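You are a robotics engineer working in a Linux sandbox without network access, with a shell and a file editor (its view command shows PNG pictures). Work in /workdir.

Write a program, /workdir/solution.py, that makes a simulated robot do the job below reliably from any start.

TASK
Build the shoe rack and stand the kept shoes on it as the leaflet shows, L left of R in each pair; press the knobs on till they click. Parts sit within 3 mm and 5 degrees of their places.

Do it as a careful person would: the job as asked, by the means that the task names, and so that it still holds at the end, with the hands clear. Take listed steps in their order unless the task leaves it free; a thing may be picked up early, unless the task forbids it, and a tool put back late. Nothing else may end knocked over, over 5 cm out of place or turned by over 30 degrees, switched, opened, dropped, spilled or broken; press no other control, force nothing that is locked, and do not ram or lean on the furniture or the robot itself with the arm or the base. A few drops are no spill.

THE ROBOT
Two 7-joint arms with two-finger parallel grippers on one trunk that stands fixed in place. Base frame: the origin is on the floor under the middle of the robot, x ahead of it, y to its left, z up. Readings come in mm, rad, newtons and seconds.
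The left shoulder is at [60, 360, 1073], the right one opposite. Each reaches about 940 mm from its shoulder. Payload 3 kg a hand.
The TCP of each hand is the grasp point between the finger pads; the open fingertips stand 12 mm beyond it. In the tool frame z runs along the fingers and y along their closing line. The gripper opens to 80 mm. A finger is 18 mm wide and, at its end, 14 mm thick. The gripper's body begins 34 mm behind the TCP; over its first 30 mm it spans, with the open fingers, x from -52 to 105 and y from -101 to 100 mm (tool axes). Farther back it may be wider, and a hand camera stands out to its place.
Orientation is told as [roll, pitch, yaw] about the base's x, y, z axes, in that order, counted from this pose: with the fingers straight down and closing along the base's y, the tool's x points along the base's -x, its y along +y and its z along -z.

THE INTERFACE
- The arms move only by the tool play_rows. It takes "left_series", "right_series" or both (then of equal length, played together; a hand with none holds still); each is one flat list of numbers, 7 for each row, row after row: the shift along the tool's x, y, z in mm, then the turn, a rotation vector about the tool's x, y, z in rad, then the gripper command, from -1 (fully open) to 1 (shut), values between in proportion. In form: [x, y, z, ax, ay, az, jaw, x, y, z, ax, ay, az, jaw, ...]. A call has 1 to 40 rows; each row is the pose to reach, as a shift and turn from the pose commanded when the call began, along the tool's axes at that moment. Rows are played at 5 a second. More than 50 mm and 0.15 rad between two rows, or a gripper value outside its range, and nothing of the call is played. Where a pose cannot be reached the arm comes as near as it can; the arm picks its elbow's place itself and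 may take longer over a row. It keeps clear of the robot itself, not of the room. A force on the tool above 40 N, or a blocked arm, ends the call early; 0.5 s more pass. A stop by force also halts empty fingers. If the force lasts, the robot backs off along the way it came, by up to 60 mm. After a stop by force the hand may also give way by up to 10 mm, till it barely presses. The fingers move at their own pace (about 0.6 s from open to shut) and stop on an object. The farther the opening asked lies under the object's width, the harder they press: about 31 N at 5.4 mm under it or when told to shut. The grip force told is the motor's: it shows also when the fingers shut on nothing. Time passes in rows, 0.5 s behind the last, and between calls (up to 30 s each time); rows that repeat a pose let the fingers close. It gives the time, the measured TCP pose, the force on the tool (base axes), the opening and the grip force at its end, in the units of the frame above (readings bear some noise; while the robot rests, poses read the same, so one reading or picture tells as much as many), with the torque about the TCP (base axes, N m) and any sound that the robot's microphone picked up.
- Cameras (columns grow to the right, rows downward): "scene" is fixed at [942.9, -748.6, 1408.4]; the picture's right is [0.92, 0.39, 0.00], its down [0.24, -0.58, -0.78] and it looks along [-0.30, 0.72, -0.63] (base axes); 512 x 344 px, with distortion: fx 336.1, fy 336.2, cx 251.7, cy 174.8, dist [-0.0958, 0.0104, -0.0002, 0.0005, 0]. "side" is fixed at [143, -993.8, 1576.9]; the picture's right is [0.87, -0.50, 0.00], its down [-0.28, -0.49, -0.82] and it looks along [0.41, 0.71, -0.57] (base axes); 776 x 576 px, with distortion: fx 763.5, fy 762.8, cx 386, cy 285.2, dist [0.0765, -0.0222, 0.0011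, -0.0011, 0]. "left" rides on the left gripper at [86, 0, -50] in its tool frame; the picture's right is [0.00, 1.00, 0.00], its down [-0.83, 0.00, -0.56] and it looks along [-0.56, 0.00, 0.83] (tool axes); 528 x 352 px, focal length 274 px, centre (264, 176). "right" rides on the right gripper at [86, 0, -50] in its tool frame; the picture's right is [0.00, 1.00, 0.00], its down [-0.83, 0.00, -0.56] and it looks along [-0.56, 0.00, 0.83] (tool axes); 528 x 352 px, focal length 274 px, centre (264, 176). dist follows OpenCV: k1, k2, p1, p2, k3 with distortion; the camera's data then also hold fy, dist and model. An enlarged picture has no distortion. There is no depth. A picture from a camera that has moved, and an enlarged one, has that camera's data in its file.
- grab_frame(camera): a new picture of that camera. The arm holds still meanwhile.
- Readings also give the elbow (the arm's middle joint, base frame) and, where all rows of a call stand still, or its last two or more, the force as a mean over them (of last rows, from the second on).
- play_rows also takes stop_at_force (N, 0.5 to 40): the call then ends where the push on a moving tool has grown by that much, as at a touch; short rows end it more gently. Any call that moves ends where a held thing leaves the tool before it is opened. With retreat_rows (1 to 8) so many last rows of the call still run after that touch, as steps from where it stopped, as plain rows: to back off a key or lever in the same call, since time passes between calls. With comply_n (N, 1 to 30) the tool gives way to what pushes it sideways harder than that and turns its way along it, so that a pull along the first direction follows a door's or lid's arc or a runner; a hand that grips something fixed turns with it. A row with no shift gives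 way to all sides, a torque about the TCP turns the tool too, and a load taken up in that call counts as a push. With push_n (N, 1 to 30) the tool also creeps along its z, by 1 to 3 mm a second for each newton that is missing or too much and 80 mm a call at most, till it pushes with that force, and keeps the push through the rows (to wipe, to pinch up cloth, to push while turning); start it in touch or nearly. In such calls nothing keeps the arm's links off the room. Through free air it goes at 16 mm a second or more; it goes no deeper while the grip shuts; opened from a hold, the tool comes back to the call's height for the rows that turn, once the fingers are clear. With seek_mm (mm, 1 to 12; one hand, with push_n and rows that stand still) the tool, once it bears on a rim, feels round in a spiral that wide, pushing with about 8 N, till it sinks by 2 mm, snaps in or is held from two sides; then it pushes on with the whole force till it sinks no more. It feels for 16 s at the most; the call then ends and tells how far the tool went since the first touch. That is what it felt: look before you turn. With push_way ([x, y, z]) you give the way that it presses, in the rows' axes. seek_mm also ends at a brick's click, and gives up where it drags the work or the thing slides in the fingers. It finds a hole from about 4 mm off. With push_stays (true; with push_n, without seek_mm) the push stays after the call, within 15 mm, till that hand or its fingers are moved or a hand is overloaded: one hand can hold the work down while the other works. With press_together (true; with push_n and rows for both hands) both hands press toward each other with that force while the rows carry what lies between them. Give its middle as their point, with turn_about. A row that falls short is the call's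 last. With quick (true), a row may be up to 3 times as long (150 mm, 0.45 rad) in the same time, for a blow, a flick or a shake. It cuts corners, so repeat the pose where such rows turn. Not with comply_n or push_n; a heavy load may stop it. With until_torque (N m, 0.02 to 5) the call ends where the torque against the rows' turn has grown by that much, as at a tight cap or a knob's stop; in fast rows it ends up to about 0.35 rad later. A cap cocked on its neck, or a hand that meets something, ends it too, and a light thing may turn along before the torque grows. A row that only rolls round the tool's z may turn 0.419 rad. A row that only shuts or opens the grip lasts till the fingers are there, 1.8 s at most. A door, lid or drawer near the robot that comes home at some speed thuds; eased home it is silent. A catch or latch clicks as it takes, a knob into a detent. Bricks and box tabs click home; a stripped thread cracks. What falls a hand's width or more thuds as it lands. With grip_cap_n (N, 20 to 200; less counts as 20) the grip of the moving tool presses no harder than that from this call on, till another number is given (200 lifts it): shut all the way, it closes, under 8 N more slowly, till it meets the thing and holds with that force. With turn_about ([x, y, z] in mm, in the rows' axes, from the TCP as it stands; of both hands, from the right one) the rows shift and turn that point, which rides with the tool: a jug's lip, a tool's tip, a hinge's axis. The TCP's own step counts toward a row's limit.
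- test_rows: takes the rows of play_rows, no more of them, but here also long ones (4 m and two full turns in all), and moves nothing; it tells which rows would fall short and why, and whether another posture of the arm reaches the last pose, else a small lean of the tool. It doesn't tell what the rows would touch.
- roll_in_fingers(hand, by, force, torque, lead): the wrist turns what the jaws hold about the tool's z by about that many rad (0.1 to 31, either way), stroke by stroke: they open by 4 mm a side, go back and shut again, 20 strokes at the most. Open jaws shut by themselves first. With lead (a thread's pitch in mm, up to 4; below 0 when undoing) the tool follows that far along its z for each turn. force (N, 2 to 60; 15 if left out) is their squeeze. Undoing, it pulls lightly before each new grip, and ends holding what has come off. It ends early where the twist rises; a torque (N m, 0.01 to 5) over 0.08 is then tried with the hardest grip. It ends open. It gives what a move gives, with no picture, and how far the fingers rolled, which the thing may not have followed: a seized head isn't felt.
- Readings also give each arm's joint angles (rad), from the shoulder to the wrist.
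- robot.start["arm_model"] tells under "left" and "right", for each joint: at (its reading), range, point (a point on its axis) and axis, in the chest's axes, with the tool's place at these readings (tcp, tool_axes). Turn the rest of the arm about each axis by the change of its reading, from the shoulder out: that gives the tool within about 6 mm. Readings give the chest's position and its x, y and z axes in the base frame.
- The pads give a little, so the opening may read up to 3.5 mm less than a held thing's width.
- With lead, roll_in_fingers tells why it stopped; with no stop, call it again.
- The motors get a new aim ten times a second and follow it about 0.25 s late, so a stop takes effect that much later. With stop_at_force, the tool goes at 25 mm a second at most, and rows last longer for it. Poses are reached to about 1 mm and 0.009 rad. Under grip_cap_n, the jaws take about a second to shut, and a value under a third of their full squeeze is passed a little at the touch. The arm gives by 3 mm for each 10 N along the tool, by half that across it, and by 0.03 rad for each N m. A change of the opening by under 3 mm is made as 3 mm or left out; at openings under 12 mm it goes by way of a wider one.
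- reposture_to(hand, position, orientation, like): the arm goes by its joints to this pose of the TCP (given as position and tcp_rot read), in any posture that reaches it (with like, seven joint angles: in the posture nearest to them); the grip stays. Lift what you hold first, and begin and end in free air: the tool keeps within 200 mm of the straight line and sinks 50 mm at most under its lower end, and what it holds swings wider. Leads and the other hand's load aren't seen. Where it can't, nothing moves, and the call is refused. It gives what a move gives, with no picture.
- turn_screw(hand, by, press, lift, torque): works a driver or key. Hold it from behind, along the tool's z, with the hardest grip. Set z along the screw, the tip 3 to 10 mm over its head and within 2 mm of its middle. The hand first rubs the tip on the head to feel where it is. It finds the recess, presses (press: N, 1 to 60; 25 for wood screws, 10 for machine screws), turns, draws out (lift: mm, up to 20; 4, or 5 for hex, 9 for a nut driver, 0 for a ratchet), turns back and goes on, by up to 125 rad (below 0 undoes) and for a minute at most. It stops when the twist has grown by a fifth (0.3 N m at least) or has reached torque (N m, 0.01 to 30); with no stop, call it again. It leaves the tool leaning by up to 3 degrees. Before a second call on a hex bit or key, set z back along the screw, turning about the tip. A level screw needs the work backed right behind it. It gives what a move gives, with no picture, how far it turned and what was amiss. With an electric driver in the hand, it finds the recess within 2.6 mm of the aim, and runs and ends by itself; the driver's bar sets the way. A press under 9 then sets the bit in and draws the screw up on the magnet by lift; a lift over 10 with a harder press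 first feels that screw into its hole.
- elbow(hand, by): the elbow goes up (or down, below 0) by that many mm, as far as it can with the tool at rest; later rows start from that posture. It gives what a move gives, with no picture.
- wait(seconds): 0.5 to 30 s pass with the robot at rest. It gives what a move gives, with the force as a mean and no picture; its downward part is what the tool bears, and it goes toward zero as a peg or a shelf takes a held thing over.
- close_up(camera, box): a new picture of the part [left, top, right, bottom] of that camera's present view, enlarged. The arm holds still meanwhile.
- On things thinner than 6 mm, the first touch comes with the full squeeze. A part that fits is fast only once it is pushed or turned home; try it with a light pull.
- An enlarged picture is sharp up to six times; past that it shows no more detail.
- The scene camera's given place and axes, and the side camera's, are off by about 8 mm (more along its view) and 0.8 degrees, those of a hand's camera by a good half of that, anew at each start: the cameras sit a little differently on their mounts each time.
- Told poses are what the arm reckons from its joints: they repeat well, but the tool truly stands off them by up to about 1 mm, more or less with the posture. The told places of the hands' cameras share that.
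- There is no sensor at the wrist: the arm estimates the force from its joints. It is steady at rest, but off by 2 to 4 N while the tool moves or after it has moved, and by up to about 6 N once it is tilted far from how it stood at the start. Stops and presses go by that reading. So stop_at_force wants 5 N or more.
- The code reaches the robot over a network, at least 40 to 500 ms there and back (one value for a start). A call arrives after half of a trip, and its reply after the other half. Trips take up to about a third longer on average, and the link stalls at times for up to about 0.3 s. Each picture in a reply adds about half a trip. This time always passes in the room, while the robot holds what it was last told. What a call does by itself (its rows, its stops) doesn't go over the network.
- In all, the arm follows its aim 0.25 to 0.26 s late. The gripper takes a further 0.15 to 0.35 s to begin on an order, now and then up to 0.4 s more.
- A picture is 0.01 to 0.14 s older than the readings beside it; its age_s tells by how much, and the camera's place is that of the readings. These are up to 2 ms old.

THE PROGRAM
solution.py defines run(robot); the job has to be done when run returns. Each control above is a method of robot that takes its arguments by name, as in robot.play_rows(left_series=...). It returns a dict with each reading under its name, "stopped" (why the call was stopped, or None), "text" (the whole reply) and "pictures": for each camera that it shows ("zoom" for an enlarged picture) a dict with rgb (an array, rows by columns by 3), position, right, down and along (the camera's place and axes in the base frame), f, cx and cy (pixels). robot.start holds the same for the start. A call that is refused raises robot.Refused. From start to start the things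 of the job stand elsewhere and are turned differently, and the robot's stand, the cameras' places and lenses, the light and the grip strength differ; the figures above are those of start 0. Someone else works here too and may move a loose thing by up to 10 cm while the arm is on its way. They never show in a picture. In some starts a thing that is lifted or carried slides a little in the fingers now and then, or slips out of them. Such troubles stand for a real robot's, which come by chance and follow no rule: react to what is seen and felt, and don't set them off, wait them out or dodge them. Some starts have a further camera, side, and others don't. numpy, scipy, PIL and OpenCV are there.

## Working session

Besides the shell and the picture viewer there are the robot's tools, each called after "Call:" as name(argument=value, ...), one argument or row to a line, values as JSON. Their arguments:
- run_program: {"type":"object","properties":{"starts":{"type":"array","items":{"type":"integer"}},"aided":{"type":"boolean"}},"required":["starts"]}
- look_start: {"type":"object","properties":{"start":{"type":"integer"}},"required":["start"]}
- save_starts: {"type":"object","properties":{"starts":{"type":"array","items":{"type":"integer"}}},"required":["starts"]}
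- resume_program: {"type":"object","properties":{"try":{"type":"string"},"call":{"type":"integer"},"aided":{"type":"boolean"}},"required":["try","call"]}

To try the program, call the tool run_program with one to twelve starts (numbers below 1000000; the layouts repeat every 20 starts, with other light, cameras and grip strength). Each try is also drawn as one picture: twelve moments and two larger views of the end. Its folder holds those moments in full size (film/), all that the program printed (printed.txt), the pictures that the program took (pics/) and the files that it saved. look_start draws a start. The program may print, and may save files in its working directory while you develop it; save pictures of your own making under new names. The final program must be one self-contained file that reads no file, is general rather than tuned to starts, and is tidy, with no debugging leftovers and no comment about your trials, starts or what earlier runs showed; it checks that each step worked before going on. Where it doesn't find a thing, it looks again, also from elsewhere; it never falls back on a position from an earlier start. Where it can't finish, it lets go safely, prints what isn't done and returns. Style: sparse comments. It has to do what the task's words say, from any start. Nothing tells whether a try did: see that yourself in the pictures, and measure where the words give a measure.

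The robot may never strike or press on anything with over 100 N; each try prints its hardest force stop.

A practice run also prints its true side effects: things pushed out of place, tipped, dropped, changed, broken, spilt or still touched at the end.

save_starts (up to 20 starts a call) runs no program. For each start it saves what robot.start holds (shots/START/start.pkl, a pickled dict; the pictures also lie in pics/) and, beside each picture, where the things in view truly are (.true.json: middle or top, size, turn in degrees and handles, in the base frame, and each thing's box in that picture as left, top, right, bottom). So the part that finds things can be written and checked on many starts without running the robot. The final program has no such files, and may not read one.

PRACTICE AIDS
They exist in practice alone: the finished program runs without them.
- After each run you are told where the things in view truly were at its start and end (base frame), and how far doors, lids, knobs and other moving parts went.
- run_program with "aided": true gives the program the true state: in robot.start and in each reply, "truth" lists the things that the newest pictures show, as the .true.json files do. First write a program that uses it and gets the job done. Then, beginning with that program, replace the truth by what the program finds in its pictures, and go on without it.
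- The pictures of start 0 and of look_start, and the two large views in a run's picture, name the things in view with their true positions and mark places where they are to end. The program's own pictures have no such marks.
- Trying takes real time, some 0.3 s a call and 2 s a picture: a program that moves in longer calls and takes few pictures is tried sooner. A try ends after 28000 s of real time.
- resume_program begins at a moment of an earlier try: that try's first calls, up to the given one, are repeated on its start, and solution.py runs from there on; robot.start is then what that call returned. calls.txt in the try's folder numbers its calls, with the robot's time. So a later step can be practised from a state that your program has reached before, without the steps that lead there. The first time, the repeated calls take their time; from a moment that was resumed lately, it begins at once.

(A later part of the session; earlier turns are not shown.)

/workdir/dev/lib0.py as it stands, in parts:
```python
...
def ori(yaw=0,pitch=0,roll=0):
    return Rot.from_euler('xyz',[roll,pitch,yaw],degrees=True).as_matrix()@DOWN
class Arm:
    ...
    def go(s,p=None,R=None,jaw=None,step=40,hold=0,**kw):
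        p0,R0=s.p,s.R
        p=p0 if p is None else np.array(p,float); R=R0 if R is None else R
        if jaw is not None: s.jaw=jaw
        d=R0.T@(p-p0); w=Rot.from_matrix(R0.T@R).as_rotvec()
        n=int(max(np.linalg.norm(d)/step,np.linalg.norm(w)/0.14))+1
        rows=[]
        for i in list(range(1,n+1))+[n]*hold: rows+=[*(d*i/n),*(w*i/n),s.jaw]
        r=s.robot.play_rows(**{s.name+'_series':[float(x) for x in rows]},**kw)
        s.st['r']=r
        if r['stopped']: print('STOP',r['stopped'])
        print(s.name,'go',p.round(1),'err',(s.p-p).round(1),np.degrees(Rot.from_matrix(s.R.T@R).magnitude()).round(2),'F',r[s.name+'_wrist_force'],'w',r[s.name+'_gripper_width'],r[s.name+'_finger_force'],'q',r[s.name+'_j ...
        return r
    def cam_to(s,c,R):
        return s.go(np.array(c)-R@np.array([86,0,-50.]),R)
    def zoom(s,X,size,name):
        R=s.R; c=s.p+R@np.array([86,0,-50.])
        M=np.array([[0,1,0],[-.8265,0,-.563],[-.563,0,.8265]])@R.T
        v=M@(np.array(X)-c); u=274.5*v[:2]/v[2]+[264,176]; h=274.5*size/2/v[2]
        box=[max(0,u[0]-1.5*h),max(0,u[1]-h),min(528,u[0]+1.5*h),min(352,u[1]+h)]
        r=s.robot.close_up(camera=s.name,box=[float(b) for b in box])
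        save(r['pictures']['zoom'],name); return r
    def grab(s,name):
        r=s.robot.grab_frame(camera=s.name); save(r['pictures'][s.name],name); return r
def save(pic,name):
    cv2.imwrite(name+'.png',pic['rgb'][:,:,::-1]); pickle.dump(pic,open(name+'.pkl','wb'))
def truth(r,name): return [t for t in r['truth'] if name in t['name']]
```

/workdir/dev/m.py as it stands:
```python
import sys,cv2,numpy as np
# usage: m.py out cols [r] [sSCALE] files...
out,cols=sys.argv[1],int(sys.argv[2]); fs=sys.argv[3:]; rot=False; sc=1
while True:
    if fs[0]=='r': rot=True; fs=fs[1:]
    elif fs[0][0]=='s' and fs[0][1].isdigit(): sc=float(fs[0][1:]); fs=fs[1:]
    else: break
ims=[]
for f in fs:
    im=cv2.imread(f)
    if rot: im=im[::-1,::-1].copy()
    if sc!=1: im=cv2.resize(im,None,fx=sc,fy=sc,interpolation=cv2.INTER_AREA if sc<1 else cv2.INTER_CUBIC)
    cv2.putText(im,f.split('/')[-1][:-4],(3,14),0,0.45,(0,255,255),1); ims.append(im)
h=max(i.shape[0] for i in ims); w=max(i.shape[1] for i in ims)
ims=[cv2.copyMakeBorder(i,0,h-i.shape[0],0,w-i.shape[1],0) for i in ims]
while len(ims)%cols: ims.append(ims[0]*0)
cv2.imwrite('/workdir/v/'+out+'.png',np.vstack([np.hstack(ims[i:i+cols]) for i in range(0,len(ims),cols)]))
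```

```bash
cd /workdir/runs/005_start18; python3 ../../dev/m.py a 3 r Lf_open_a.png Lf_half.png Lf_shut.png Rf_open_b.png Rf_half.png Rf_shut.png L01sock.png L03sock.png L07sock.png
```

```text
(no output)
```

View /workdir/v/a.png

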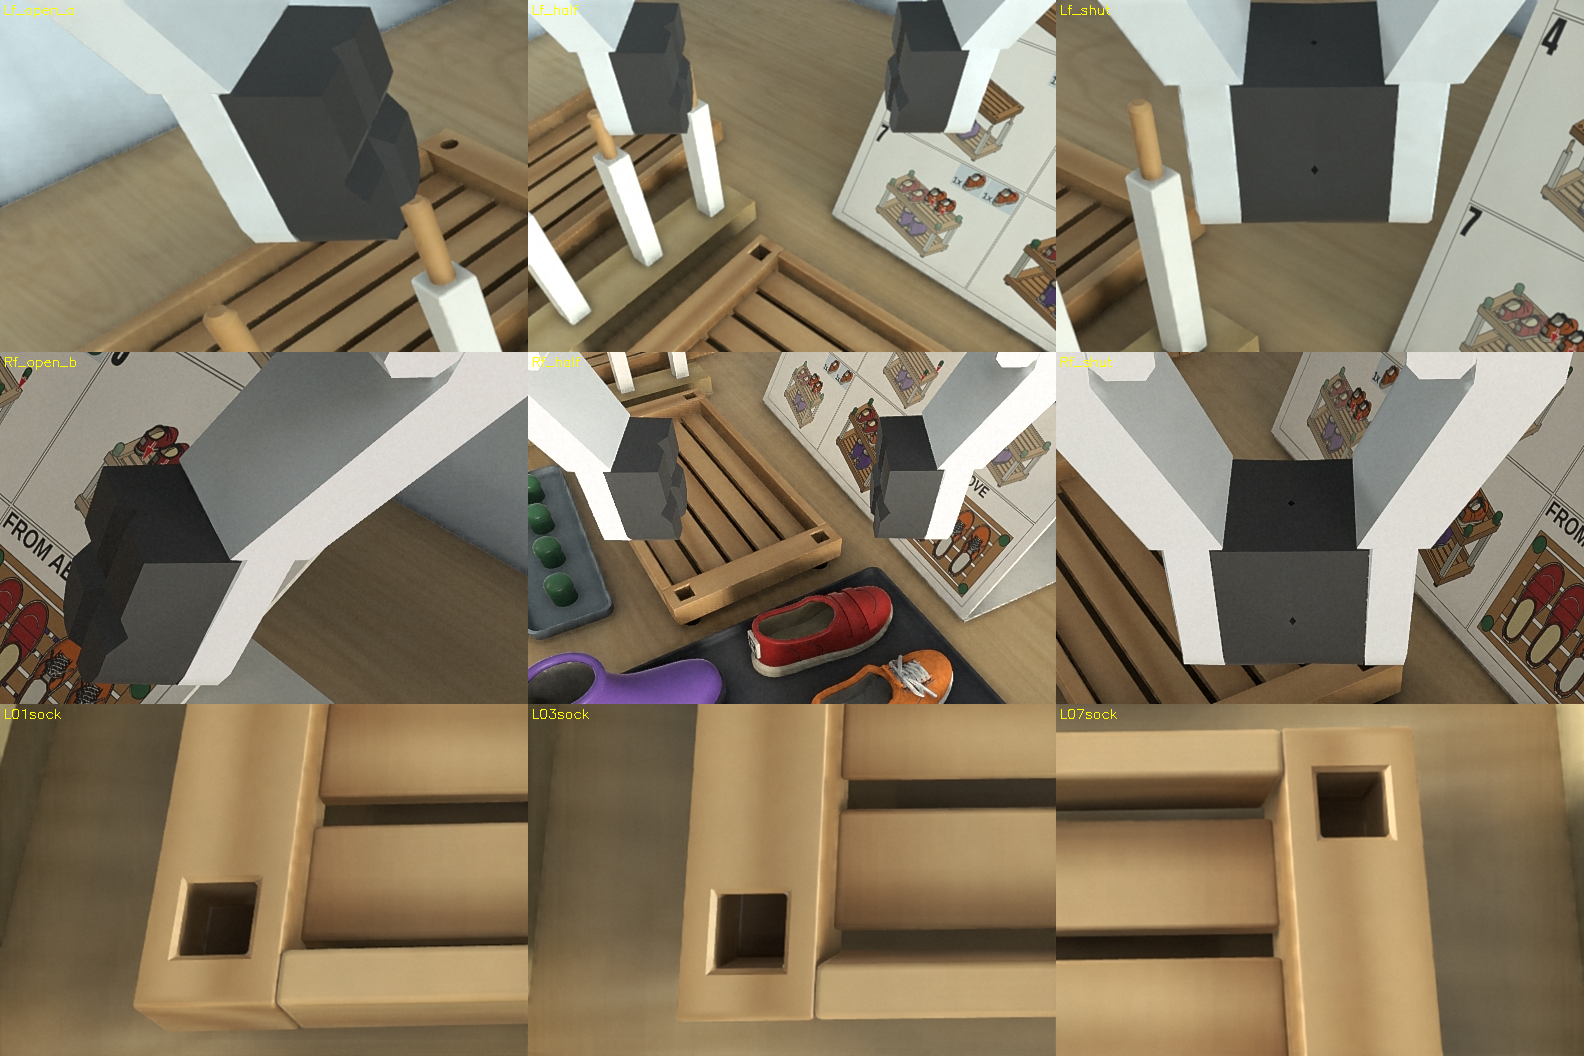

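```bash
cd /workdir; cat > dev/ef.py <<'E'
import pickle,glob,sys,cv2,numpy as np
from scipy.spatial.transform import Rotation as Rot
from scipy.optimize import least_squares
from scipy.ndimage import map_coordinates, gaussian_filter
np.set_printoptions(precision=3,suppress=True,linewidth=160)
CAM0=np.array([86,0,-50.]); a=np.arctan2(.563,.8265)
M0=np.array([[0,1,0],[-np.cos(a),0,-np.sin(a)],[-np.sin(a),0,np.cos(a)]])
def load(f):
    p=pickle.load(open(f,'rb')); M=np.array([p['right'],p['down'],p['along']]); U,_,V=np.linalg.svd(M); p['M']=U@V
    p['R']=p['M'].T@M0; p['p']=p['position']-p['R']@CAM0
    p['g']=gaussian_filter(p['rgb'].astype(float).mean(2),.7); return p
def he(x): return Rot.from_rotvec(x[3:6]).as_matrix()@M0, CAM0+x[:3]
def proj(p,x,X,tool=False):
    M,c=he(x)
    if not tool: X=(X-p['p'])@p['R']
    v=(X-c)@M.T
    return p['f']*v[...,:2]/v[...,2:]+[p['cx']-.5,p['cy']-.5]
def seg(A,B,out,n,sign):
    A,B=np.array(A,float),np.array(B,float); s=np.linspace(0,1,n)[:,None]
    return np.c_[A+(B-A)*s,np.tile((B-A)/np.linalg.norm(B-A),(n,1)),np.tile(out,(n,1)),np.full(n,sign)]
def search(g,pr,E,reach,thr=2):
    u=pr(E[:,:3]); t=pr(E[:,:3]+.1*E[:,3:6])-u; t/=np.linalg.norm(t,axis=1)[:,None]; n=t[:,::-1]*[1,-1]
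    n*=np.sign(((pr(E[:,:3]+.1*E[:,6:9])-u)*n).sum(1))[:,None]
    o=np.arange(-reach-1,reach+1.01,.5)
    v=sum(map_coordinates(g,(u[:,None]+o[None,:,None]*n[:,None]+k*t[:,None])[...,::-1].transpose(2,0,1),order=1,mode='nearest') for k in(-1,0,1))/3
    d=(v[:,4:]+v[:,3:-1]-v[:,1:-3]-v[:,:-4])/3; d=np.where(E[:,9:]==0,abs(d),d*E[:,9:]); o=o[2:-2]
    k=d.argmax(1); ok=(k>0)&(k<len(o)-1); k=k.clip(1,len(o)-2); i=np.arange(len(k))
    a,b,c=d[i,k-1],d[i,k],d[i,k+1]; off=o[k]+.25*(a-c)/np.minimum(a-2*b+c,-1e-6)
    q=u+off[:,None]*n
    ok&=(b>thr)&(q>3).all(1)&(q<[g.shape[1]-4,g.shape[0]-4]).all(1)
    return q,n,ok
def draw(p,pts,col=(0,255,0),im=None,S=2):
    if im is None: im=cv2.resize(p['rgb'][:,:,::-1],None,fx=S,fy=S,interpolation=cv2.INTER_CUBIC)
    for u in pts:
        if abs(u).max()<5000: cv2.circle(im,tuple(int(round(((a+.5)*S-.5)*16)) for a in u),12,col,-1,cv2.LINE_AA,4)
    return im
E
cat > dev/fing.py <<'E'
from ef import *
def model(G,w):
    a,b,zt,h,a2,b2=G; E=[]
    for s in(1,-1):
        y=w/2
        E+=[seg([h,s*(y+a),zt+1.5],[h,s*(y+a+a2),10.5],[0,s,0],25,1),seg([h-1.5,s*(y+b),zt],[1.5-h,s*(y+b+b2),zt],[0,s,0],20,1),
            seg([h,s*(y+2.5),12],[h,s*(y+a-1),12],[0,0,1],8,1),seg([-h,s*(y+2.5),zt],[-h,s*(y+b-1),zt],[-1,0,0],8,1),seg([h,s*(y+2.5),zt],[h,s*(y+b-1),zt],[0,0,1],8,0)]
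    return np.vstack(E)
def fit(sets,G,free=True):
  X=[np.zeros(6) for _ in sets]
  for it,reach in enumerate([90,50,25,10,5,3,3]):
    obs=[[search(p['g'],lambda Y:proj(p,x,Y,True),model(G,p['w']),max(3,reach*p['f']/860)) for p in S] for S,x in zip(sets,X)]
    def res(z):
        g=z[:6] if it>2 and free else G; r=[(z[:6]-G)*.01]
        for k,(S,O) in enumerate(zip(sets,obs)):
            x=z[6+6*k:12+6*k]; r.append(x/[3,3,3,.005,.005,.005]*(.02 if it>2 else 3))
            for p,(q,n,ok) in zip(S,O):
                if it<2: ok=ok&(np.arange(len(ok))%69<45)
                r.append((((proj(p,x,model(g,p['w'])[:,:3],True)-q)*n).sum(1))[ok])
        return np.concatenate(r)
    s=least_squares(res,np.concatenate([G]+X),loss='cauchy',f_scale=max(reach/8,.4),x_scale='jac')
    G=s.x[:6]; X=list(s.x[6:].reshape(-1,6))
  return G,X,np.median(abs(s.fun))
if __name__=='__main__':
    sets=[[load(f) for f in sorted(glob.glob(f'../runs/005_start18/{h}f_*.pkl'))] for h in 'LR']
    G,X,m=fit(sets,np.array([9.5,8.5,-8.5,9,0,0]))
    print(G,m)
    for x in X: print(x[:3],M0@x[:3],np.degrees(x[3:]))
    np.save('he18.npy',X)
    for sub in([0],[1,2],[3],[0,3]):
        for x in fit([[S[i] for i in sub] for S in sets],G,False)[1]: print(sub,x[:3],np.degrees(x[3:]))
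E
cd dev; python3 fing.py
```

```text
[ 9.482  8.38  -8.167  8.545  0.142 -0.246] 0.16284956260963995
[ 0.615 -0.394 -1.316] [-0.394  0.233 -1.434] [-1.244 -0.052 -0.353]
[-4.2   -3.533 -9.773] [-3.533  8.973 -5.712] [-0.909 -0.327 -0.215]
[0] [ 0.718  0.184 -1.178] [-1.136  0.244 -0.474]
[0] [-4.228 -3.809 -9.678] [-0.858 -0.464 -0.144]
[1, 2] [ 0.61   0.378 -1.353] [-1.265  0.262 -0.528]
[1, 2] [-4.223 -3.922 -9.786] [-0.926 -0.496 -0.152]
[3] [17.235  2.247 -0.773] [ 3.465  1.215 -0.898]
[3] [1.119 2.116 0.899] [ 0.782  1.385 -0.277]
[0, 3] [ 0.701 -0.072 -1.214] [-1.158  0.119 -0.417]
[0, 3] [ 6.727 -5.928 -6.556] [-1.079 -1.22   0.246]
```

```bash
cd /workdir; sed -i "s/^        print(s.name,'go'/        if VERB: print(s.name,'go'/; s/^DOWN=/VERB=False\nDOWN=/" dev/lib0.py; cat > dev/e1.py <<'E'
def look(A,X,dist,yaw,pitch,u,v,name,roll=0):
    R=ori(yaw,pitch,roll); al=R@np.array([-.563,0,.8265]); dn=R@np.array([-.8265,0,-.563])
    d=al+v*dn+u*R[:,1]; d/=np.linalg.norm(d)
    c=np.array(X)-dist*d; p=c-R@np.array([86,0,-50.])
    if p[2]<860: print('LOW',name,p); return
    A.cam_to(c,R); A.st['r']=A.robot.wait(seconds=.5); A.zoom(X,dist*.22,name)
def fingers(A,n):
    A.grab(n+'_full')
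    for jaw,boxes in [(-1,[[335,238,506,352],[22,238,193,352]]),(0,[[280,238,451,352],[77,238,248,352]]),(-1+2*(80-14)/80,[[169,225,359,352]])]:
        A.go(jaw=jaw,hold=6)
        for k,box in enumerate(boxes):
            r=A.robot.close_up(camera=A.name,box=box); w=A.st['r'][A.name+'_gripper_width']; r['pictures']['zoom']['w']=w; save(r['pictures']['zoom'],f'{n}_w{w:02.0f}_{k}')
    A.go(jaw=-1,hold=4)
def run(robot):
    st={'r':robot.start}; L=Arm(robot,'left',st); Rr=Arm(robot,'right',st)
    pickle.dump(robot.start['truth'],open('truth.pk','wb'))
    B=truth(robot.start,'base')[0]; b=np.array(B['centre'])
    X=b+Rot.from_euler('z',B['yaw']+90,degrees=True).apply([-68,-147,17]); np.save('X.npy',X)
    Rr.go([450,-520,1050]); L.go(L.p*[1,1,0]+[0,0,1050])
    for A,s in((L,1),(Rr,-1)):
        n=A.name[0].upper()
        for k,(yaw,pitch,dist,u,v,roll) in enumerate([(0,0,380,0,0,0),(0,0,190,0,0,0),(0,0,280,.6,-.2,0),(0,0,280,-.6,-.2,0),(0,0,170,0,-.45,0),(0,0,380,0,-.45,0),(0,25,200,0,0,0),(0,-20,220,0,-.4,0),(0,0,220,0,-.3,20),(0,0,220,0,-.3,-20),(50,0,200,0,-.2,0),(-45,0,200,0,-.2,0),(-90,0,190,0,-.2,0),(-135,0,190,0,-.2,0),(-180,0,190,0,-.3,0),(-90,0,380,0,-.2,0)]):
            look(A,X,dist,yaw*s,pitch,u,v,f'{n}{k:02d}',roll)
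            if k==0: fingers(A,n+'f')
        A.go([450,450*s,1080],ori())
E
cat dev/lib0.py dev/e1.py > solution.py
```

```text
(no output)
```

Call:
run_program(
  starts=[16,36,38,6],
  aided=true,
)

```text
start 16: the program ran to its end; ended at 136 s after 120 calls; force stops 0; side effects: none; picture: runs/006_start16/film.png
truly, at the start (base frame, mm): shoe rack base middle [551.0, 149.0, 757.0], turned -88.0 degrees; slatted rack shelf middle [476.0, 546.0, 751.0], turned 101.0 degrees; rack post middle [380.0, 368.0, 823.0], turned -90.0 degrees; rack post middle [455.0, 369.0, 823.0], turned -90.0 degrees; rack post middle [530.0, 369.0, 823.0], turned -90.0 degrees; rack post middle [605.0, 369.0, 823.0], turned -90.0 degrees; toddler boot middle [579.0, -250.0, 784.0], turned -84.0 degrees; toddler boot middle [411.0, -90.0, 784.0], turned -91.0 degrees; toddler strap shoe middle [414.0, -174.0, 767.0], turned -85.0 degrees; toddler strap shoe middle [572.0, -83.0, 767.0], turned -90.0 degrees; toddler trainer middle [417.0, -257.0, 774.0], turned -92.0 degrees; toddler trainer middle [576.0, -166.0, 774.0], turned -86.0 degrees; rack knob middle [368.0, 226.0, 756.0], turned 92.0 degrees; rack knob middle [370.0, 172.0, 756.0], turned 92.0 degrees; rack knob middle [372.0, 118.0, 756.0], turned 92.0 degrees; rack knob middle [374.0, 64.0, 756.0], turned 92.0 degrees
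truly, at the end (base frame, mm): shoe rack base middle [551.0, 149.0, 757.0], turned -88.0 degrees; slatted rack shelf middle [476.0, 546.0, 751.0], turned 101.0 degrees; rack post middle [380.0, 368.0, 823.0], turned -90.0 degrees; rack post middle [455.0, 369.0, 823.0], turned -90.0 degrees; rack post middle [530.0, 369.0, 823.0], turned -90.0 degrees; rack post middle [605.0, 369.0, 823.0], turned -90.0 degrees; toddler boot middle [579.0, -250.0, 784.0], turned -84.0 degrees; toddler boot middle [411.0, -90.0, 784.0], turned -91.0 degrees; toddler strap shoe middle [414.0, -174.0, 767.0], turned -85.0 degrees; toddler strap shoe middle [572.0, -83.0, 767.0], turned -90.0 degrees; toddler trainer middle [417.0, -257.0, 774.0], turned -92.0 degrees; toddler trainer middle [576.0, -166.0, 774.0], turned -86.0 degrees; rack knob middle [368.0, 226.0, 756.0], turned 92.0 degrees; rack knob middle [370.0, 172.0, 756.0], turned 92.0 degrees; rack knob middle [372.0, 118.0, 756.0], turned 92.0 degrees; rack knob middle [374.0, 64.0, 756.0], turned 92.0 degrees

start 36: the program ran to its end; ended at 136 s after 120 calls; force stops 0; side effects: none; picture: runs/006_start36/film.png
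truly, at the start (base frame, mm): shoe rack base middle [551.0, 149.0, 757.0], turned -88.0 degrees; slatted rack shelf middle [476.0, 546.0, 751.0], turned 101.0 degrees; rack post middle [380.0, 368.0, 823.0], turned -90.0 degrees; rack post middle [455.0, 369.0, 823.0], turned -90.0 degrees; rack post middle [530.0, 369.0, 823.0], turned -90.0 degrees; rack post middle [605.0, 369.0, 823.0], turned -90.0 degrees; toddler boot middle [579.0, -250.0, 784.0], turned -84.0 degrees; toddler boot middle [411.0, -90.0, 784.0], turned -91.0 degrees; toddler strap shoe middle [414.0, -174.0, 767.0], turned -85.0 degrees; toddler strap shoe middle [572.0, -83.0, 767.0], turned -90.0 degrees; toddler trainer middle [417.0, -257.0, 774.0], turned -92.0 degrees; toddler trainer middle [576.0, -166.0, 774.0], turned -86.0 degrees; rack knob middle [368.0, 226.0, 756.0], turned 92.0 degrees; rack knob middle [370.0, 172.0, 756.0], turned 92.0 degrees; rack knob middle [372.0, 118.0, 756.0], turned 92.0 degrees; rack knob middle [374.0, 64.0, 756.0], turned 92.0 degrees
truly, at the end (base frame, mm): shoe rack base middle [551.0, 149.0, 757.0], turned -88.0 degrees; slatted rack shelf middle [476.0, 546.0, 751.0], turned 101.0 degrees; rack post middle [380.0, 368.0, 823.0], turned -90.0 degrees; rack post middle [455.0, 369.0, 823.0], turned -90.0 degrees; rack post middle [530.0, 369.0, 823.0], turned -90.0 degrees; rack post middle [605.0, 369.0, 823.0], turned -90.0 degrees; toddler boot middle [579.0, -250.0, 784.0], turned -84.0 degrees; toddler boot middle [411.0, -90.0, 784.0], turned -91.0 degrees; toddler strap shoe middle [414.0, -174.0, 767.0], turned -85.0 degrees; toddler strap shoe middle [572.0, -83.0, 767.0], turned -90.0 degrees; toddler trainer middle [417.0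, -257.0, 774.0], turned -92.0 degrees; toddler trainer middle [576.0, -166.0, 774.0], turned -86.0 degrees; rack knob middle [368.0, 226.0, 756.0], turned 92.0 degrees; rack knob middle [370.0, 172.0, 756.0], turned 92.0 degrees; rack knob middle [372.0, 118.0, 756.0], turned 92.0 degrees; rack knob middle [374.0, 64.0, 756.0], turned 92.0 degrees

start 38: the program ran to its end; ended at 172 s after 120 calls; force stops 0; side effects: none; picture: runs/006_start38/film.png
truly, at the start (base frame, mm): shoe rack base middle [556.0, 103.0, 757.0], turned -89.0 degrees; slatted rack shelf middle [574.0, 486.0, 751.0], turned -86.0 degrees; rack post middle [414.0, 328.0, 823.0], turned -90.0 degrees; rack post middle [489.0, 328.0, 823.0], turned -90.0 degrees; rack post middle [564.0, 328.0, 823.0], turned -90.0 degrees; rack post middle [639.0, 328.0, 823.0], turned -90.0 degrees; toddler boot middle [577.0, -294.0, 784.0], turned -87.0 degrees; toddler boot middle [417.0, -125.0, 784.0], turned -94.0 degrees; toddler strap shoe middle [416.0, -209.0, 767.0], turned -88.0 degrees; toddler strap shoe middle [579.0, -127.0, 767.0], turned -93.0 degrees; toddler trainer middle [415.0, -292.0, 774.0], turned -95.0 degrees; toddler trainer middle [578.0, -210.0, 774.0], turned -89.0 degrees; rack knob middle [408.0, 194.0, 756.0], turned 86.0 degrees; rack knob middle [405.0, 140.0, 756.0], turned 86.0 degrees; rack knob middle [401.0, 87.0, 756.0], turned 86.0 degrees; rack knob middle [398.0, 33.0, 756.0], turned 86.0 degrees
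truly, at the end (base frame, mm): shoe rack base middle [556.0, 103.0, 757.0], turned -89.0 degrees; slatted rack shelf middle [574.0, 486.0, 751.0], turned -86.0 degrees; rack post middle [414.0, 328.0, 823.0], turned -90.0 degrees; rack post middle [489.0, 328.0, 823.0], turned -90.0 degrees; rack post middle [564.0, 328.0, 823.0], turned -90.0 degrees; rack post middle [639.0, 328.0, 823.0], turned -90.0 degrees; toddler boot middle [577.0, -294.0, 784.0], turned -87.0 degrees; toddler boot middle [417.0, -125.0, 784.0], turned -94.0 degrees; toddler strap shoe middle [416.0, -209.0, 767.0], turned -88.0 degrees; toddler strap shoe middle [579.0, -127.0, 767.0], turned -93.0 degrees; toddler trainer middle [415.0, -292.0, 774.0], turned -95.0 degrees; toddler trainer middle [578.0, -210.0, 774.0], turned -89.0 degrees; rack knob middle [408.0, 194.0, 756.0], turned 86.0 degrees; rack knob middle [405.0, 140.0, 756.0], turned 86.0 degrees; rack knob middle [401.0, 87.0, 756.0], turned 86.0 degrees; rack knob middle [398.0, 33.0, 756.0], turned 86.0 degrees

start 6: the program ran to its end; ended at 157 s after 120 calls; force stops 0; side effects: none; picture: runs/006_start6/film.png
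truly, at the start (base frame, mm): shoe rack base middle [586.0, 100.0, 757.0], turned -91.0 degrees; slatted rack shelf middle [521.0, 493.0, 751.0], turned -100.0 degrees; rack post middle [417.0, 333.0, 823.0], turned -94.0 degrees; rack post middle [492.0, 329.0, 823.0], turned -94.0 degrees; rack post middle [567.0, 324.0, 823.0], turned -94.0 degrees; rack post middle [642.0, 320.0, 823.0], turned -94.0 degrees; toddler boot middle [587.0, -299.0, 784.0], turned -88.0 degrees; toddler boot middle [430.0, -127.0, 784.0], turned -95.0 degrees; toddler strap shoe middle [427.0, -211.0, 767.0], turned -89.0 degrees; toddler strap shoe middle [592.0, -132.0, 767.0], turned -94.0 degrees; toddler trainer middle [425.0, -294.0, 774.0], turned -96.0 degrees; toddler trainer middle [589.0, -215.0, 774.0], turned -90.0 degrees; rack knob middle [430.0, 200.0, 756.0], turned 81.0 degrees; rack knob middle [422.0, 146.0, 756.0], turned 81.0 degrees; rack knob middle [414.0, 93.0, 756.0], turned 81.0 degrees; rack knob middle [405.0, 40.0, 756.0], turned 81.0 degrees
truly, at the end (base frame, mm): shoe rack base middle [586.0, 100.0, 757.0], turned -91.0 degrees; slatted rack shelf middle [521.0, 493.0, 751.0], turned -100.0 degrees; rack post middle [417.0, 333.0, 823.0], turned -94.0 degrees; rack post middle [492.0, 329.0, 823.0], turned -94.0 degrees; rack post middle [567.0, 324.0, 823.0], turned -94.0 degrees; rack post middle [642.0, 320.0, 823.0], turned -94.0 degrees; toddler boot middle [587.0, -299.0, 784.0], turned -88.0 degrees; toddler boot middle [430.0, -127.0, 784.0], turned -95.0 degrees; toddler strap shoe middle [427.0, -211.0, 767.0], turned -89.0 degrees; toddler strap shoe middle [592.0, -132.0, 767.0], turned -94.0 degrees; toddler trainer middle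 [425.0, -294.0, 774.0], turned -96.0 degrees; toddler trainer middle [589.0, -215.0, 774.0], turned -90.0 degrees; rack knob middle [430.0, 200.0, 756.0], turned 81.0 degrees; rack knob middle [422.0, 146.0, 756.0], turned 81.0 degrees; rack knob middle [414.0, 93.0, 756.0], turned 81.0 degrees; rack knob middle [405.0, 40.0, 756.0], turned 81.0 degrees
```

```bash
cd /workdir/runs; ls; cd 006*; python3 ../../dev/m.py a 8 r s0.36 L0?.png L1?.png Lf*.png R0[0-3].png Rf*png
```

```text
002_start0
003_start0
004_start3
005_start18
006_start16
006_start36
006_start38
006_start6bash: cd: too many arguments
python3.13: can't open file '/workdir/runs/../../dev/m.py': [Errno 2] No such file or directory
```

View /workdir/v/a.png

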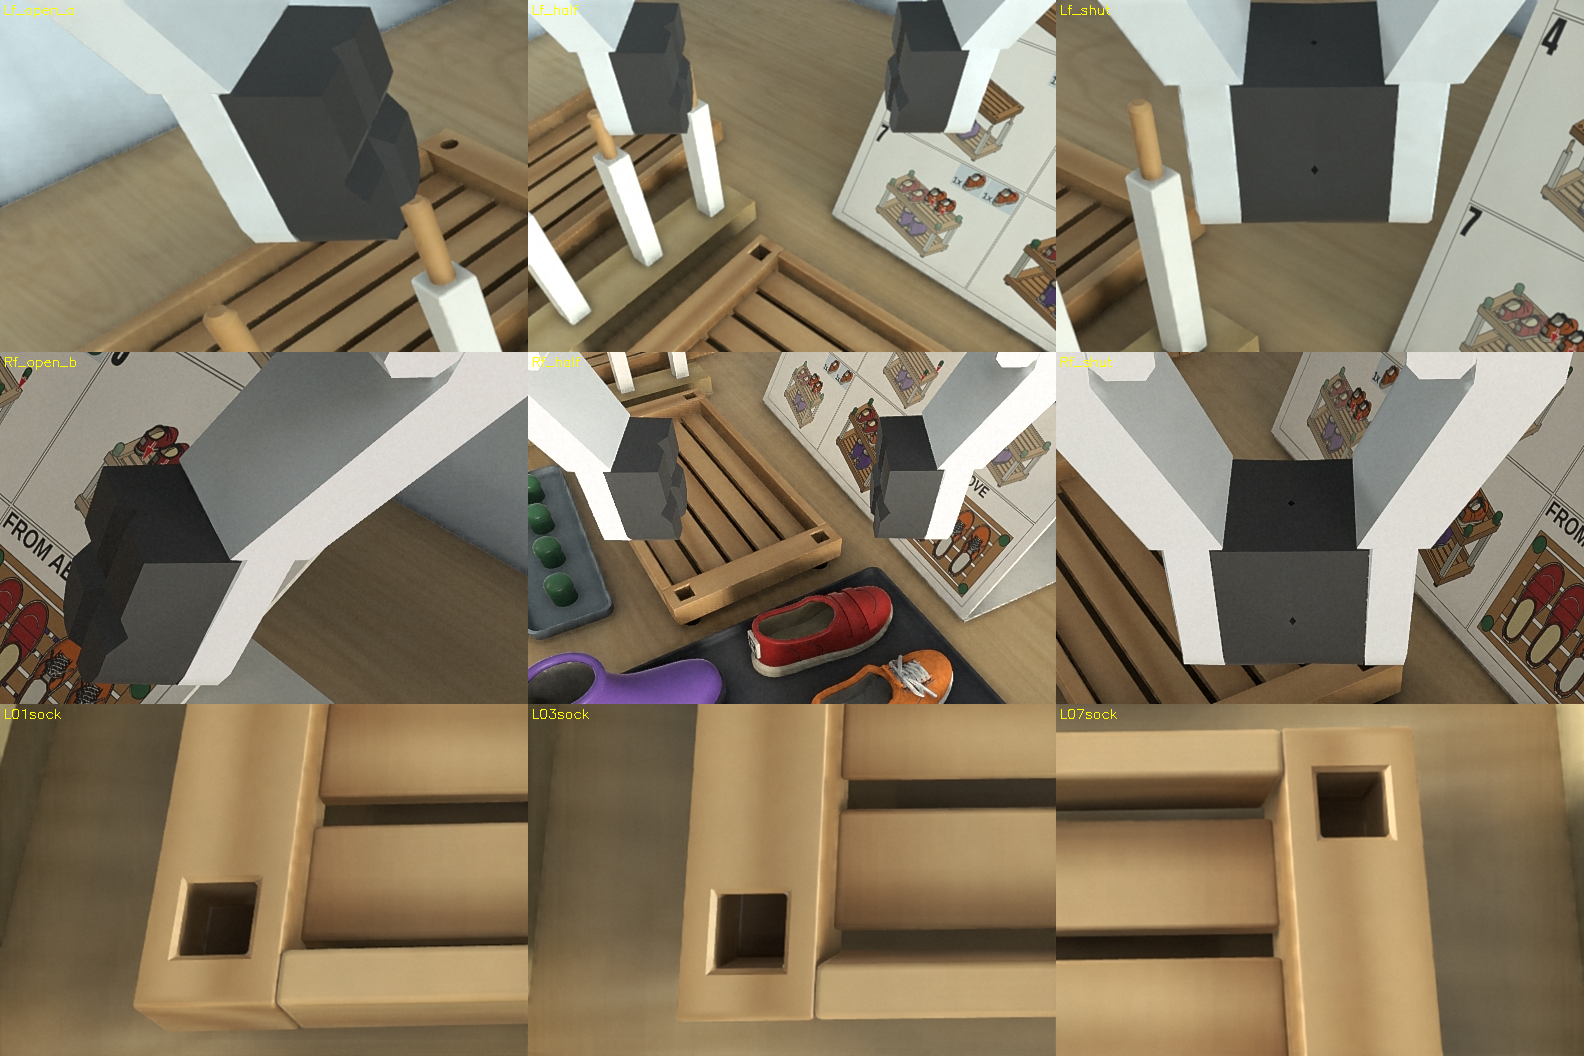

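```bash
cd /workdir/dev; cat > sock.py <<'E'
from ef import *
def model(z):
    X=z[:3]; Rz=Rot.from_euler('z',z[3]).as_matrix(); E=[]
    for k,o in enumerate([[1,0,0],[0,1,0],[-1,0,0],[0,-1,0]]):
        o=Rz@o; t=np.cross(o,[0,0,1]); h=z[4+k%2]
        E.append(seg(X+o*h-t*4.5,X+o*h+t*4.5,o,9,1))
    return np.vstack(E)
out={}
for d in sorted(glob.glob('../runs/006_*')):
  for h in 'LR':
    P=[load(f) for f in sorted(glob.glob(f'{d}/{h}[01]?.pkl'))]; X=np.load(d+'/X.npy')
    yaw=np.radians([t for t in pickle.load(open(d+'/truth.pk','rb')) if 'base' in t['name']][0]['yaw']+90)
    U=[]
    for p in P:
        s=np.arange(-18,18,.25); G=X+np.stack([*np.meshgrid(s,s),0*np.meshgrid(s,s)[0]],-1)@Rot.from_euler('z',yaw).as_matrix().T*1.5
        u=proj(p,np.zeros(6),G).astype(np.float32); w=cv2.remap(p['g'].astype(np.float32),u,None,1,borderMode=1)
        T=np.ones((58,58),np.float32); T[11:47,11:47]=0
        m=cv2.matchTemplate(w,T,cv2.TM_CCOEFF_NORMED); j,i=np.unravel_index(m.argmax(),m.shape); U.append(u[j+29,i+29])
    s=least_squares(lambda z:np.concatenate([proj(p,z[:6],z[6:])-u for p,u in zip(P,U)]),np.r_[np.zeros(6),X],loss='cauchy',f_scale=5,x_scale='jac')
    z=np.r_[s.x,yaw,6.8,6.8]
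    for reach in(12,10):
        O=[search(p['g'],lambda Y:proj(p,z[:6],Y),model(z[6:]),reach) for p in P]
        mm=[np.linalg.norm(p['position']-X)/p['f'] for p in P]
        f=lambda z:[(((proj(p,z[:6],model(z[6:])[:,:3])-q)*n).sum(1))[ok]*m for p,(q,n,ok),m in zip(P,O,mm)]
        s=least_squares(lambda z:np.concatenate(f(z)),z,loss='soft_l1',f_scale=.3,x_scale='jac'); z=s.x
    print(d[-7:],h,z[:3],np.degrees(z[3:6]),'dX',z[6:9]-X,z[10:],'rms',np.sqrt((s.fun**2).mean()).round(2))
    out[d,h]=z[:6]
pickle.dump(out,open('he6.pk','wb'))
E
python3 sock.py; cat > fing2.py <<'E'
from ef import *
H=pickle.load(open('he6.pk','rb'))
def model(G,w):
    a,b,zt,h,a2,b2,tip,h2,ha,zb,y0=G; E=[]
    for s in(1,-1):
        y=w/2+s*y0
        E+=[seg([ha,s*(y+a),-6.5],[ha,s*(y+a+a2),10],[0,s,0],25,1),seg([7,s*(y+b),zb],[-7,s*(y+b+b2),zb],[0,s,0],20,1),
            seg([h,s*(y+2.5),tip],[h,s*(y+a-1),tip],[0,0,1],8,1),seg([h2,s*(y+2.5),zt],[h2,s*(y+b-1),zt],[-1,0,0],8,1),seg([h,s*(y+2.5),zt],[h,s*(y+b-1),zt],[0,0,1],8,0)]
    return np.vstack(E)
sets=[[load(f) for f in sorted(glob.glob(f'{d}/{h}f_w*.pkl'))] for d,h in H]; X0=list(H.values()); X=X0
G=G0=np.array([9.5,8.4,-8.2,8.5,0,0,12,-8.5,8.5,-8.2,0]);N=len(G)
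for it,reach in enumerate([20,10,5,3,3]):
    obs=[[search(p['g'],lambda Y:proj(p,x,Y,True),model(G,p['w']),reach) for p in S] for S,x in zip(sets,X)]
    def res(z):
        g=z[:N]; r=[(g-G0)*.1]
        for k,(S,O) in enumerate(zip(sets,obs)):
            x=z[N+6*k:N+6+6*k]; r+=[(x-X0[k])/[.3,.3,.3,.001,.001,.001]*.1]*10
            for p,(q,n,ok) in zip(S,O):
                r.append((((proj(p,x,model(g,p['w'])[:,:3],True)-q)*n).sum(1))[ok])
        return np.concatenate(r)
    s=least_squares(res,np.concatenate([G]+X),loss='cauchy',f_scale=max(reach/8,.4),x_scale='jac',max_nfev=12)
    G=s.x[:N]; X=list(s.x[N:].reshape(-1,6))
print(G,np.median(abs(s.fun)))
for x,x0 in zip(X,X0): print(x[:3]-x0[:3],np.degrees(x[3:]-x0[3:]))
for S,O,x in list(zip(sets,obs,X))[:3]:
  for p,(q,n,ok) in zip(S,O):
    r=np.where(ok,((proj(p,x,model(G,p['w'])[:,:3],True)-q)*n).sum(1),np.nan); b=np.cumsum([0]+[25,20,8,8,8]*2)
    print(p['w'],np.array([np.nanmedian(r[b[i]:b[i+1]]) for i in range(10)]).round(2))
E
python3 -W ignore fing2.py
```

```text
start16 L [-0.433 -0.399  3.2  ] [ 0.052 -0.131  0.204] dX [-0.57  -0.092 -1.238] [6.747 7.125] rms 0.36
start16 R [-2.27   0.323  5.599] [ 0.137 -0.153 -0.132] dX [-1.056 -0.836 -2.245] [6.716 7.112] rms 0.32
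start36 L [-5.614  0.227  4.063] [ 0.184 -0.326 -0.462] dX [-1.147 -1.621 -1.542] [6.76  7.183] rms 0.39
start36 R [ 2.117 -4.755 -1.872] [ 0.094 -0.285 -0.22 ] dX [-0.207 -0.088 -1.481] [6.729 7.141] rms 0.3
start38 L [-1.125 -4.284  3.968] [0.107 0.061 0.058] dX [-1.089  0.199 -1.524] [6.753 7.181] rms 0.36
start38 R [-1.626  2.156  2.134] [ 0.223 -0.238 -0.394] dX [-1.047 -0.618 -1.28 ] [6.737 6.877] rms 0.27
_start6 L [-5.654 -1.899  9.743] [-0.034  0.01   0.141] dX [-1.922 -1.027 -3.579] [6.718 6.76 ] rms 0.36
_start6 R [-4.428 -1.885  6.858] [ 0.326  0.379 -0.041] dX [-0.376 -0.245 -1.784] [6.738 6.988] rms 0.31
[ 9.43   8.02  -7.461  6.863 -0.023  0.016 11.801 -6.321  8.675 -5.204 -0.071] 0.19763279188120816
[ 0.032 -0.066  0.098] [0.001 0.021 0.071]
[-0.01  -0.09  -0.306] [-0.055  0.004 -0.125]
[-0.326  0.217  0.275] [-0.028  0.068  0.144]
[-0.174 -0.218 -0.08 ] [ 0.002 -0.04  -0.138]
[ 0.17  -0.224 -0.002] [-0.011 -0.057  0.112]
[0.05  0.448 0.468] [-0.038  0.103 -0.07 ]
[ 0.072  0.025 -0.532] [-0.012 -0.034  0.1  ]
[ 0.161 -0.045  0.027] [-0.019  0.037 -0.111]
13.9 [-0.19 -0.8   0.57   nan  1.74 -0.51 -0.12 -0.26  2.25   nan]
40.0 [ 0.26 -0.28  0.25   nan  1.1    nan   nan   nan   nan   nan]
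40.0 [  nan   nan   nan   nan   nan -0.05  0.12 -0.38   nan  1.3 ]
80.0 [ 0.06  0.16 -0.17   nan   nan   nan   nan   nan   nan   nan]
80.0 [  nan   nan   nan   nan   nan  0.08  0.06  0.11 -0.1    nan]
13.9 [-0.55 -0.16 -0.42   nan   nan -0.35 -0.59  0.39   nan  1.61]
40.0 [-0.13  0.29 -0.26   nan  0.81   nan   nan   nan   nan   nan]
40.0 [  nan   nan   nan   nan   nan  0.16 -0.03  0.13   nan -0.19]
80.0 [ 0.03 -0.07  0.51   nan   nan   nan   nan   nan   nan   nan]
80.0 [  nan   nan   nan   nan   nan  0.14  0.14 -0.06   nan  1.87]
13.9 [-0.19 -0.69 -0.31 -0.22   nan -0.43 -0.03 -0.16  0.43   nan]
39.9 [-0.02 -0.47  0.17   nan   nan   nan   nan   nan   nan   nan]
39.9 [  nan   nan   nan   nan   nan -0.26  0.18 -0.26   nan -0.02]
79.9 [ 0.19  0.13 -0.06 -0.37   nan   nan   nan   nan   nan   nan]
79.9 [  nan   nan   nan   nan   nan  0.17  0.11  0.03 -1.36   nan]
```

```bash
cd /workdir/dev; cat >> fing2.py <<'E'
ims=[]
for k in(0,3):
  for p in sets[k][0:4:3]:
    im=draw(p,proj(p,X[k],model(G,p['w'])[:,:3],True),S=1.4); im=draw(p,proj(p,X0[k],model(G0,p['w'])[:,:3],True),(0,0,255),im,S=1.4); ims.append(im)
cv2.imwrite('../v/a.png',np.vstack([np.hstack(ims[:2]),np.hstack(ims[2:])]))
E
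python3 -W ignore fing2.py | head -1
```

```text
[ 9.43   8.02  -7.461  6.863 -0.023  0.016 11.801 -6.321  8.675 -5.204 -0.071] 0.19763279188120816
```

View /workdir/v/a.png

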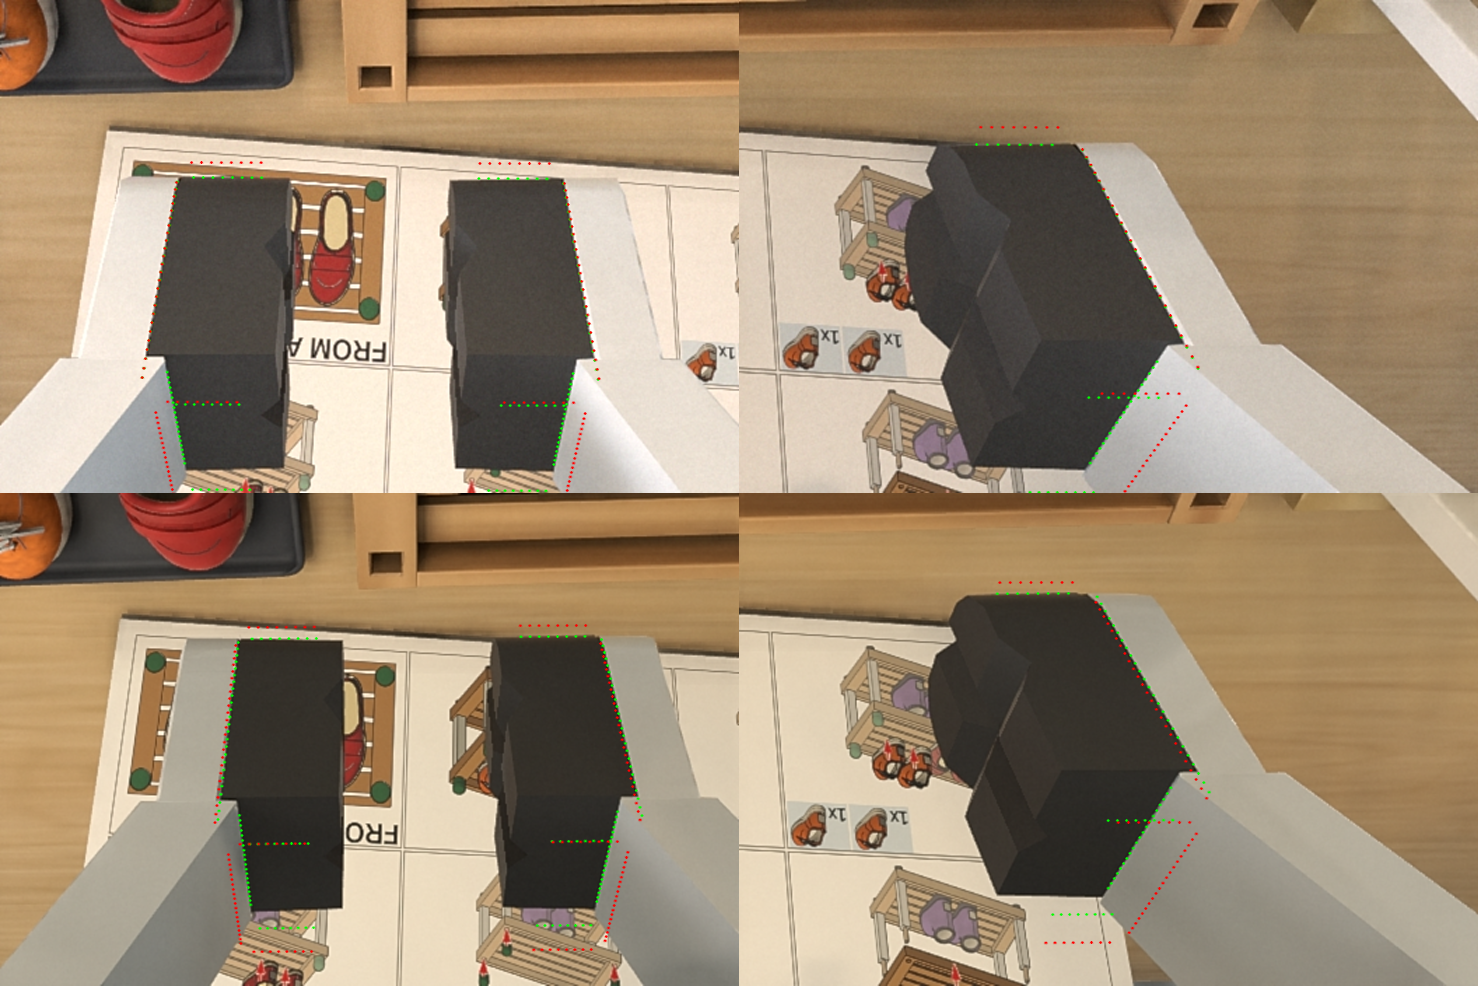

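```bash
cd /workdir/dev; cat > fing2.py <<'E'
from ef import *
H=pickle.load(open('he6.pk','rb'))
def model(G,w):
    a,b,zt,h,tip,h2,ha,zb=G; E=[]
    for s in(1,-1):
        y=w/2
        E+=[seg([ha,s*(y+a),-4.2],[ha,s*(y+a),9.5],[0,s,0],30,1),seg([7.3,s*(y+b),zb],[-7.3,s*(y+b),zb],[0,s,0],25,1),
            seg([h,s*(y+2),tip],[h,s*(y+a-1),tip],[0,0,1],10,1),seg([h2,s*(y+2),zt],[h2,s*(y+b-1),zt],[-1,0,0],10,1),seg([h,s*(y+2),zt],[h,s*(y+b-1),zt],[0,0,1],10,0)]
    return np.vstack(E)
sets=[[load(f) for f in sorted(glob.glob(f'{d}/{h}f_w*.pkl'))] for d,h in H]; X0=list(H.values()); X=X0
G=G0=np.array([9.43,8.0,-5.2,8.6,10.5,-8.6,8.6,-5.2]);N=len(G)
for it,reach in enumerate([14,8,4,3]):
    obs=[[search(p['g'],lambda Y:proj(p,x,Y,True),model(G,p['w']),reach) for p in S] for S,x in zip(sets,X)]
    def res(z):
        g=z[:N]; r=[(g-G0)*.1]
        for k,(S,O) in enumerate(zip(sets,obs)):
            x=z[N+6*k:N+6+6*k]; r+=[(x-X0[k])/[.3,.3,.3,.001,.001,.001]*.05]*10
            for p,(q,n,ok) in zip(S,O):
                r.append((((proj(p,x,model(g,p['w'])[:,:3],True)-q)*n).sum(1))[ok])
        return np.concatenate(r)
    s=least_squares(res,np.concatenate([G]+X),loss='cauchy',f_scale=max(reach/8,.4),x_scale='jac',max_nfev=12)
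    G=s.x[:N]; X=list(s.x[N:].reshape(-1,6))
print(G,np.median(abs(s.fun)))
def tcp_err(x,x0,P):
    M,c=he(x); M1,c1=he(x0); return M.T@(M1@(P-c1))+c-P
for x,x0 in zip(X,X0): print(x[:3]-x0[:3],np.degrees(x[3:]-x0[3:]),tcp_err(x,x0,np.zeros(3)),tcp_err(x,x0,np.array([0,0,150])))
for sub in([3,4],[0],[0,3,4]):
  D=[]
  for S,O,x in zip(sets,obs,X):
    f=lambda x:np.concatenate([(((proj(S[i],x,model(G,S[i]['w'])[:,:3],True)-O[i][0])*O[i][1]).sum(1))[O[i][2]] for i in sub])
    y=least_squares(f,x,loss='cauchy',f_scale=.4,x_scale='jac').x; D.append((y-x)*[1,1,1,57.3,57.3,57.3])
  print(sub,np.mean(D,0),np.std(D,0))
E
python3 -W ignore fing2.py
```

```text
[ 9.421  8.027 -4.354  8.173 11.    -9.492  8.74  -5.079] 0.2162358926683381
[0.016 0.019 0.074] [-0.103  0.015  0.039] [0.1   0.027 0.228] [ 0.37  -0.064  0.228]
[-0.056 -0.027 -0.384] [-0.195  0.01  -0.101] [ 0.096 -0.119 -0.099] [ 0.606  0.009 -0.1  ]
[-0.323  0.294  0.279] [-0.118  0.059  0.114] [-0.229  0.29   0.444] [ 0.079 -0.006  0.443]
[-0.328 -0.213 -0.294] [-0.212 -0.05  -0.07 ] [-0.138 -0.184  0.025] [0.416 0.027 0.024]
[ 0.213 -0.137  0.072] [-0.052 -0.064  0.074] [0.262 0.015 0.148] [0.397 0.044 0.148]
[0.093 0.531 0.542] [-0.076  0.122 -0.037] [0.161 0.318 0.652] [0.362 0.11  0.651]
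[ 0.177  0.1   -0.336] [ 0.042 -0.039  0.078] [ 0.15   0.214 -0.394] [ 0.04   0.184 -0.394]
[ 0.196 -0.     0.094] [-0.058  0.031 -0.087] [ 0.237 -0.11   0.176] [ 0.389 -0.049  0.176]
[3, 4] [-0.024 -0.04  -0.034 -0.027 -0.017  0.004] [0.063 0.181 0.104 0.07  0.076 0.035]
[0] [ 0.095  0.044  0.133  0.102  0.023 -0.017] [0.276 0.308 0.312 0.222 0.164 0.114]
[0, 3, 4] [-0.011 -0.004 -0.005 -0.006 -0.003 -0.001] [0.023 0.072 0.057 0.037 0.032 0.017]
```

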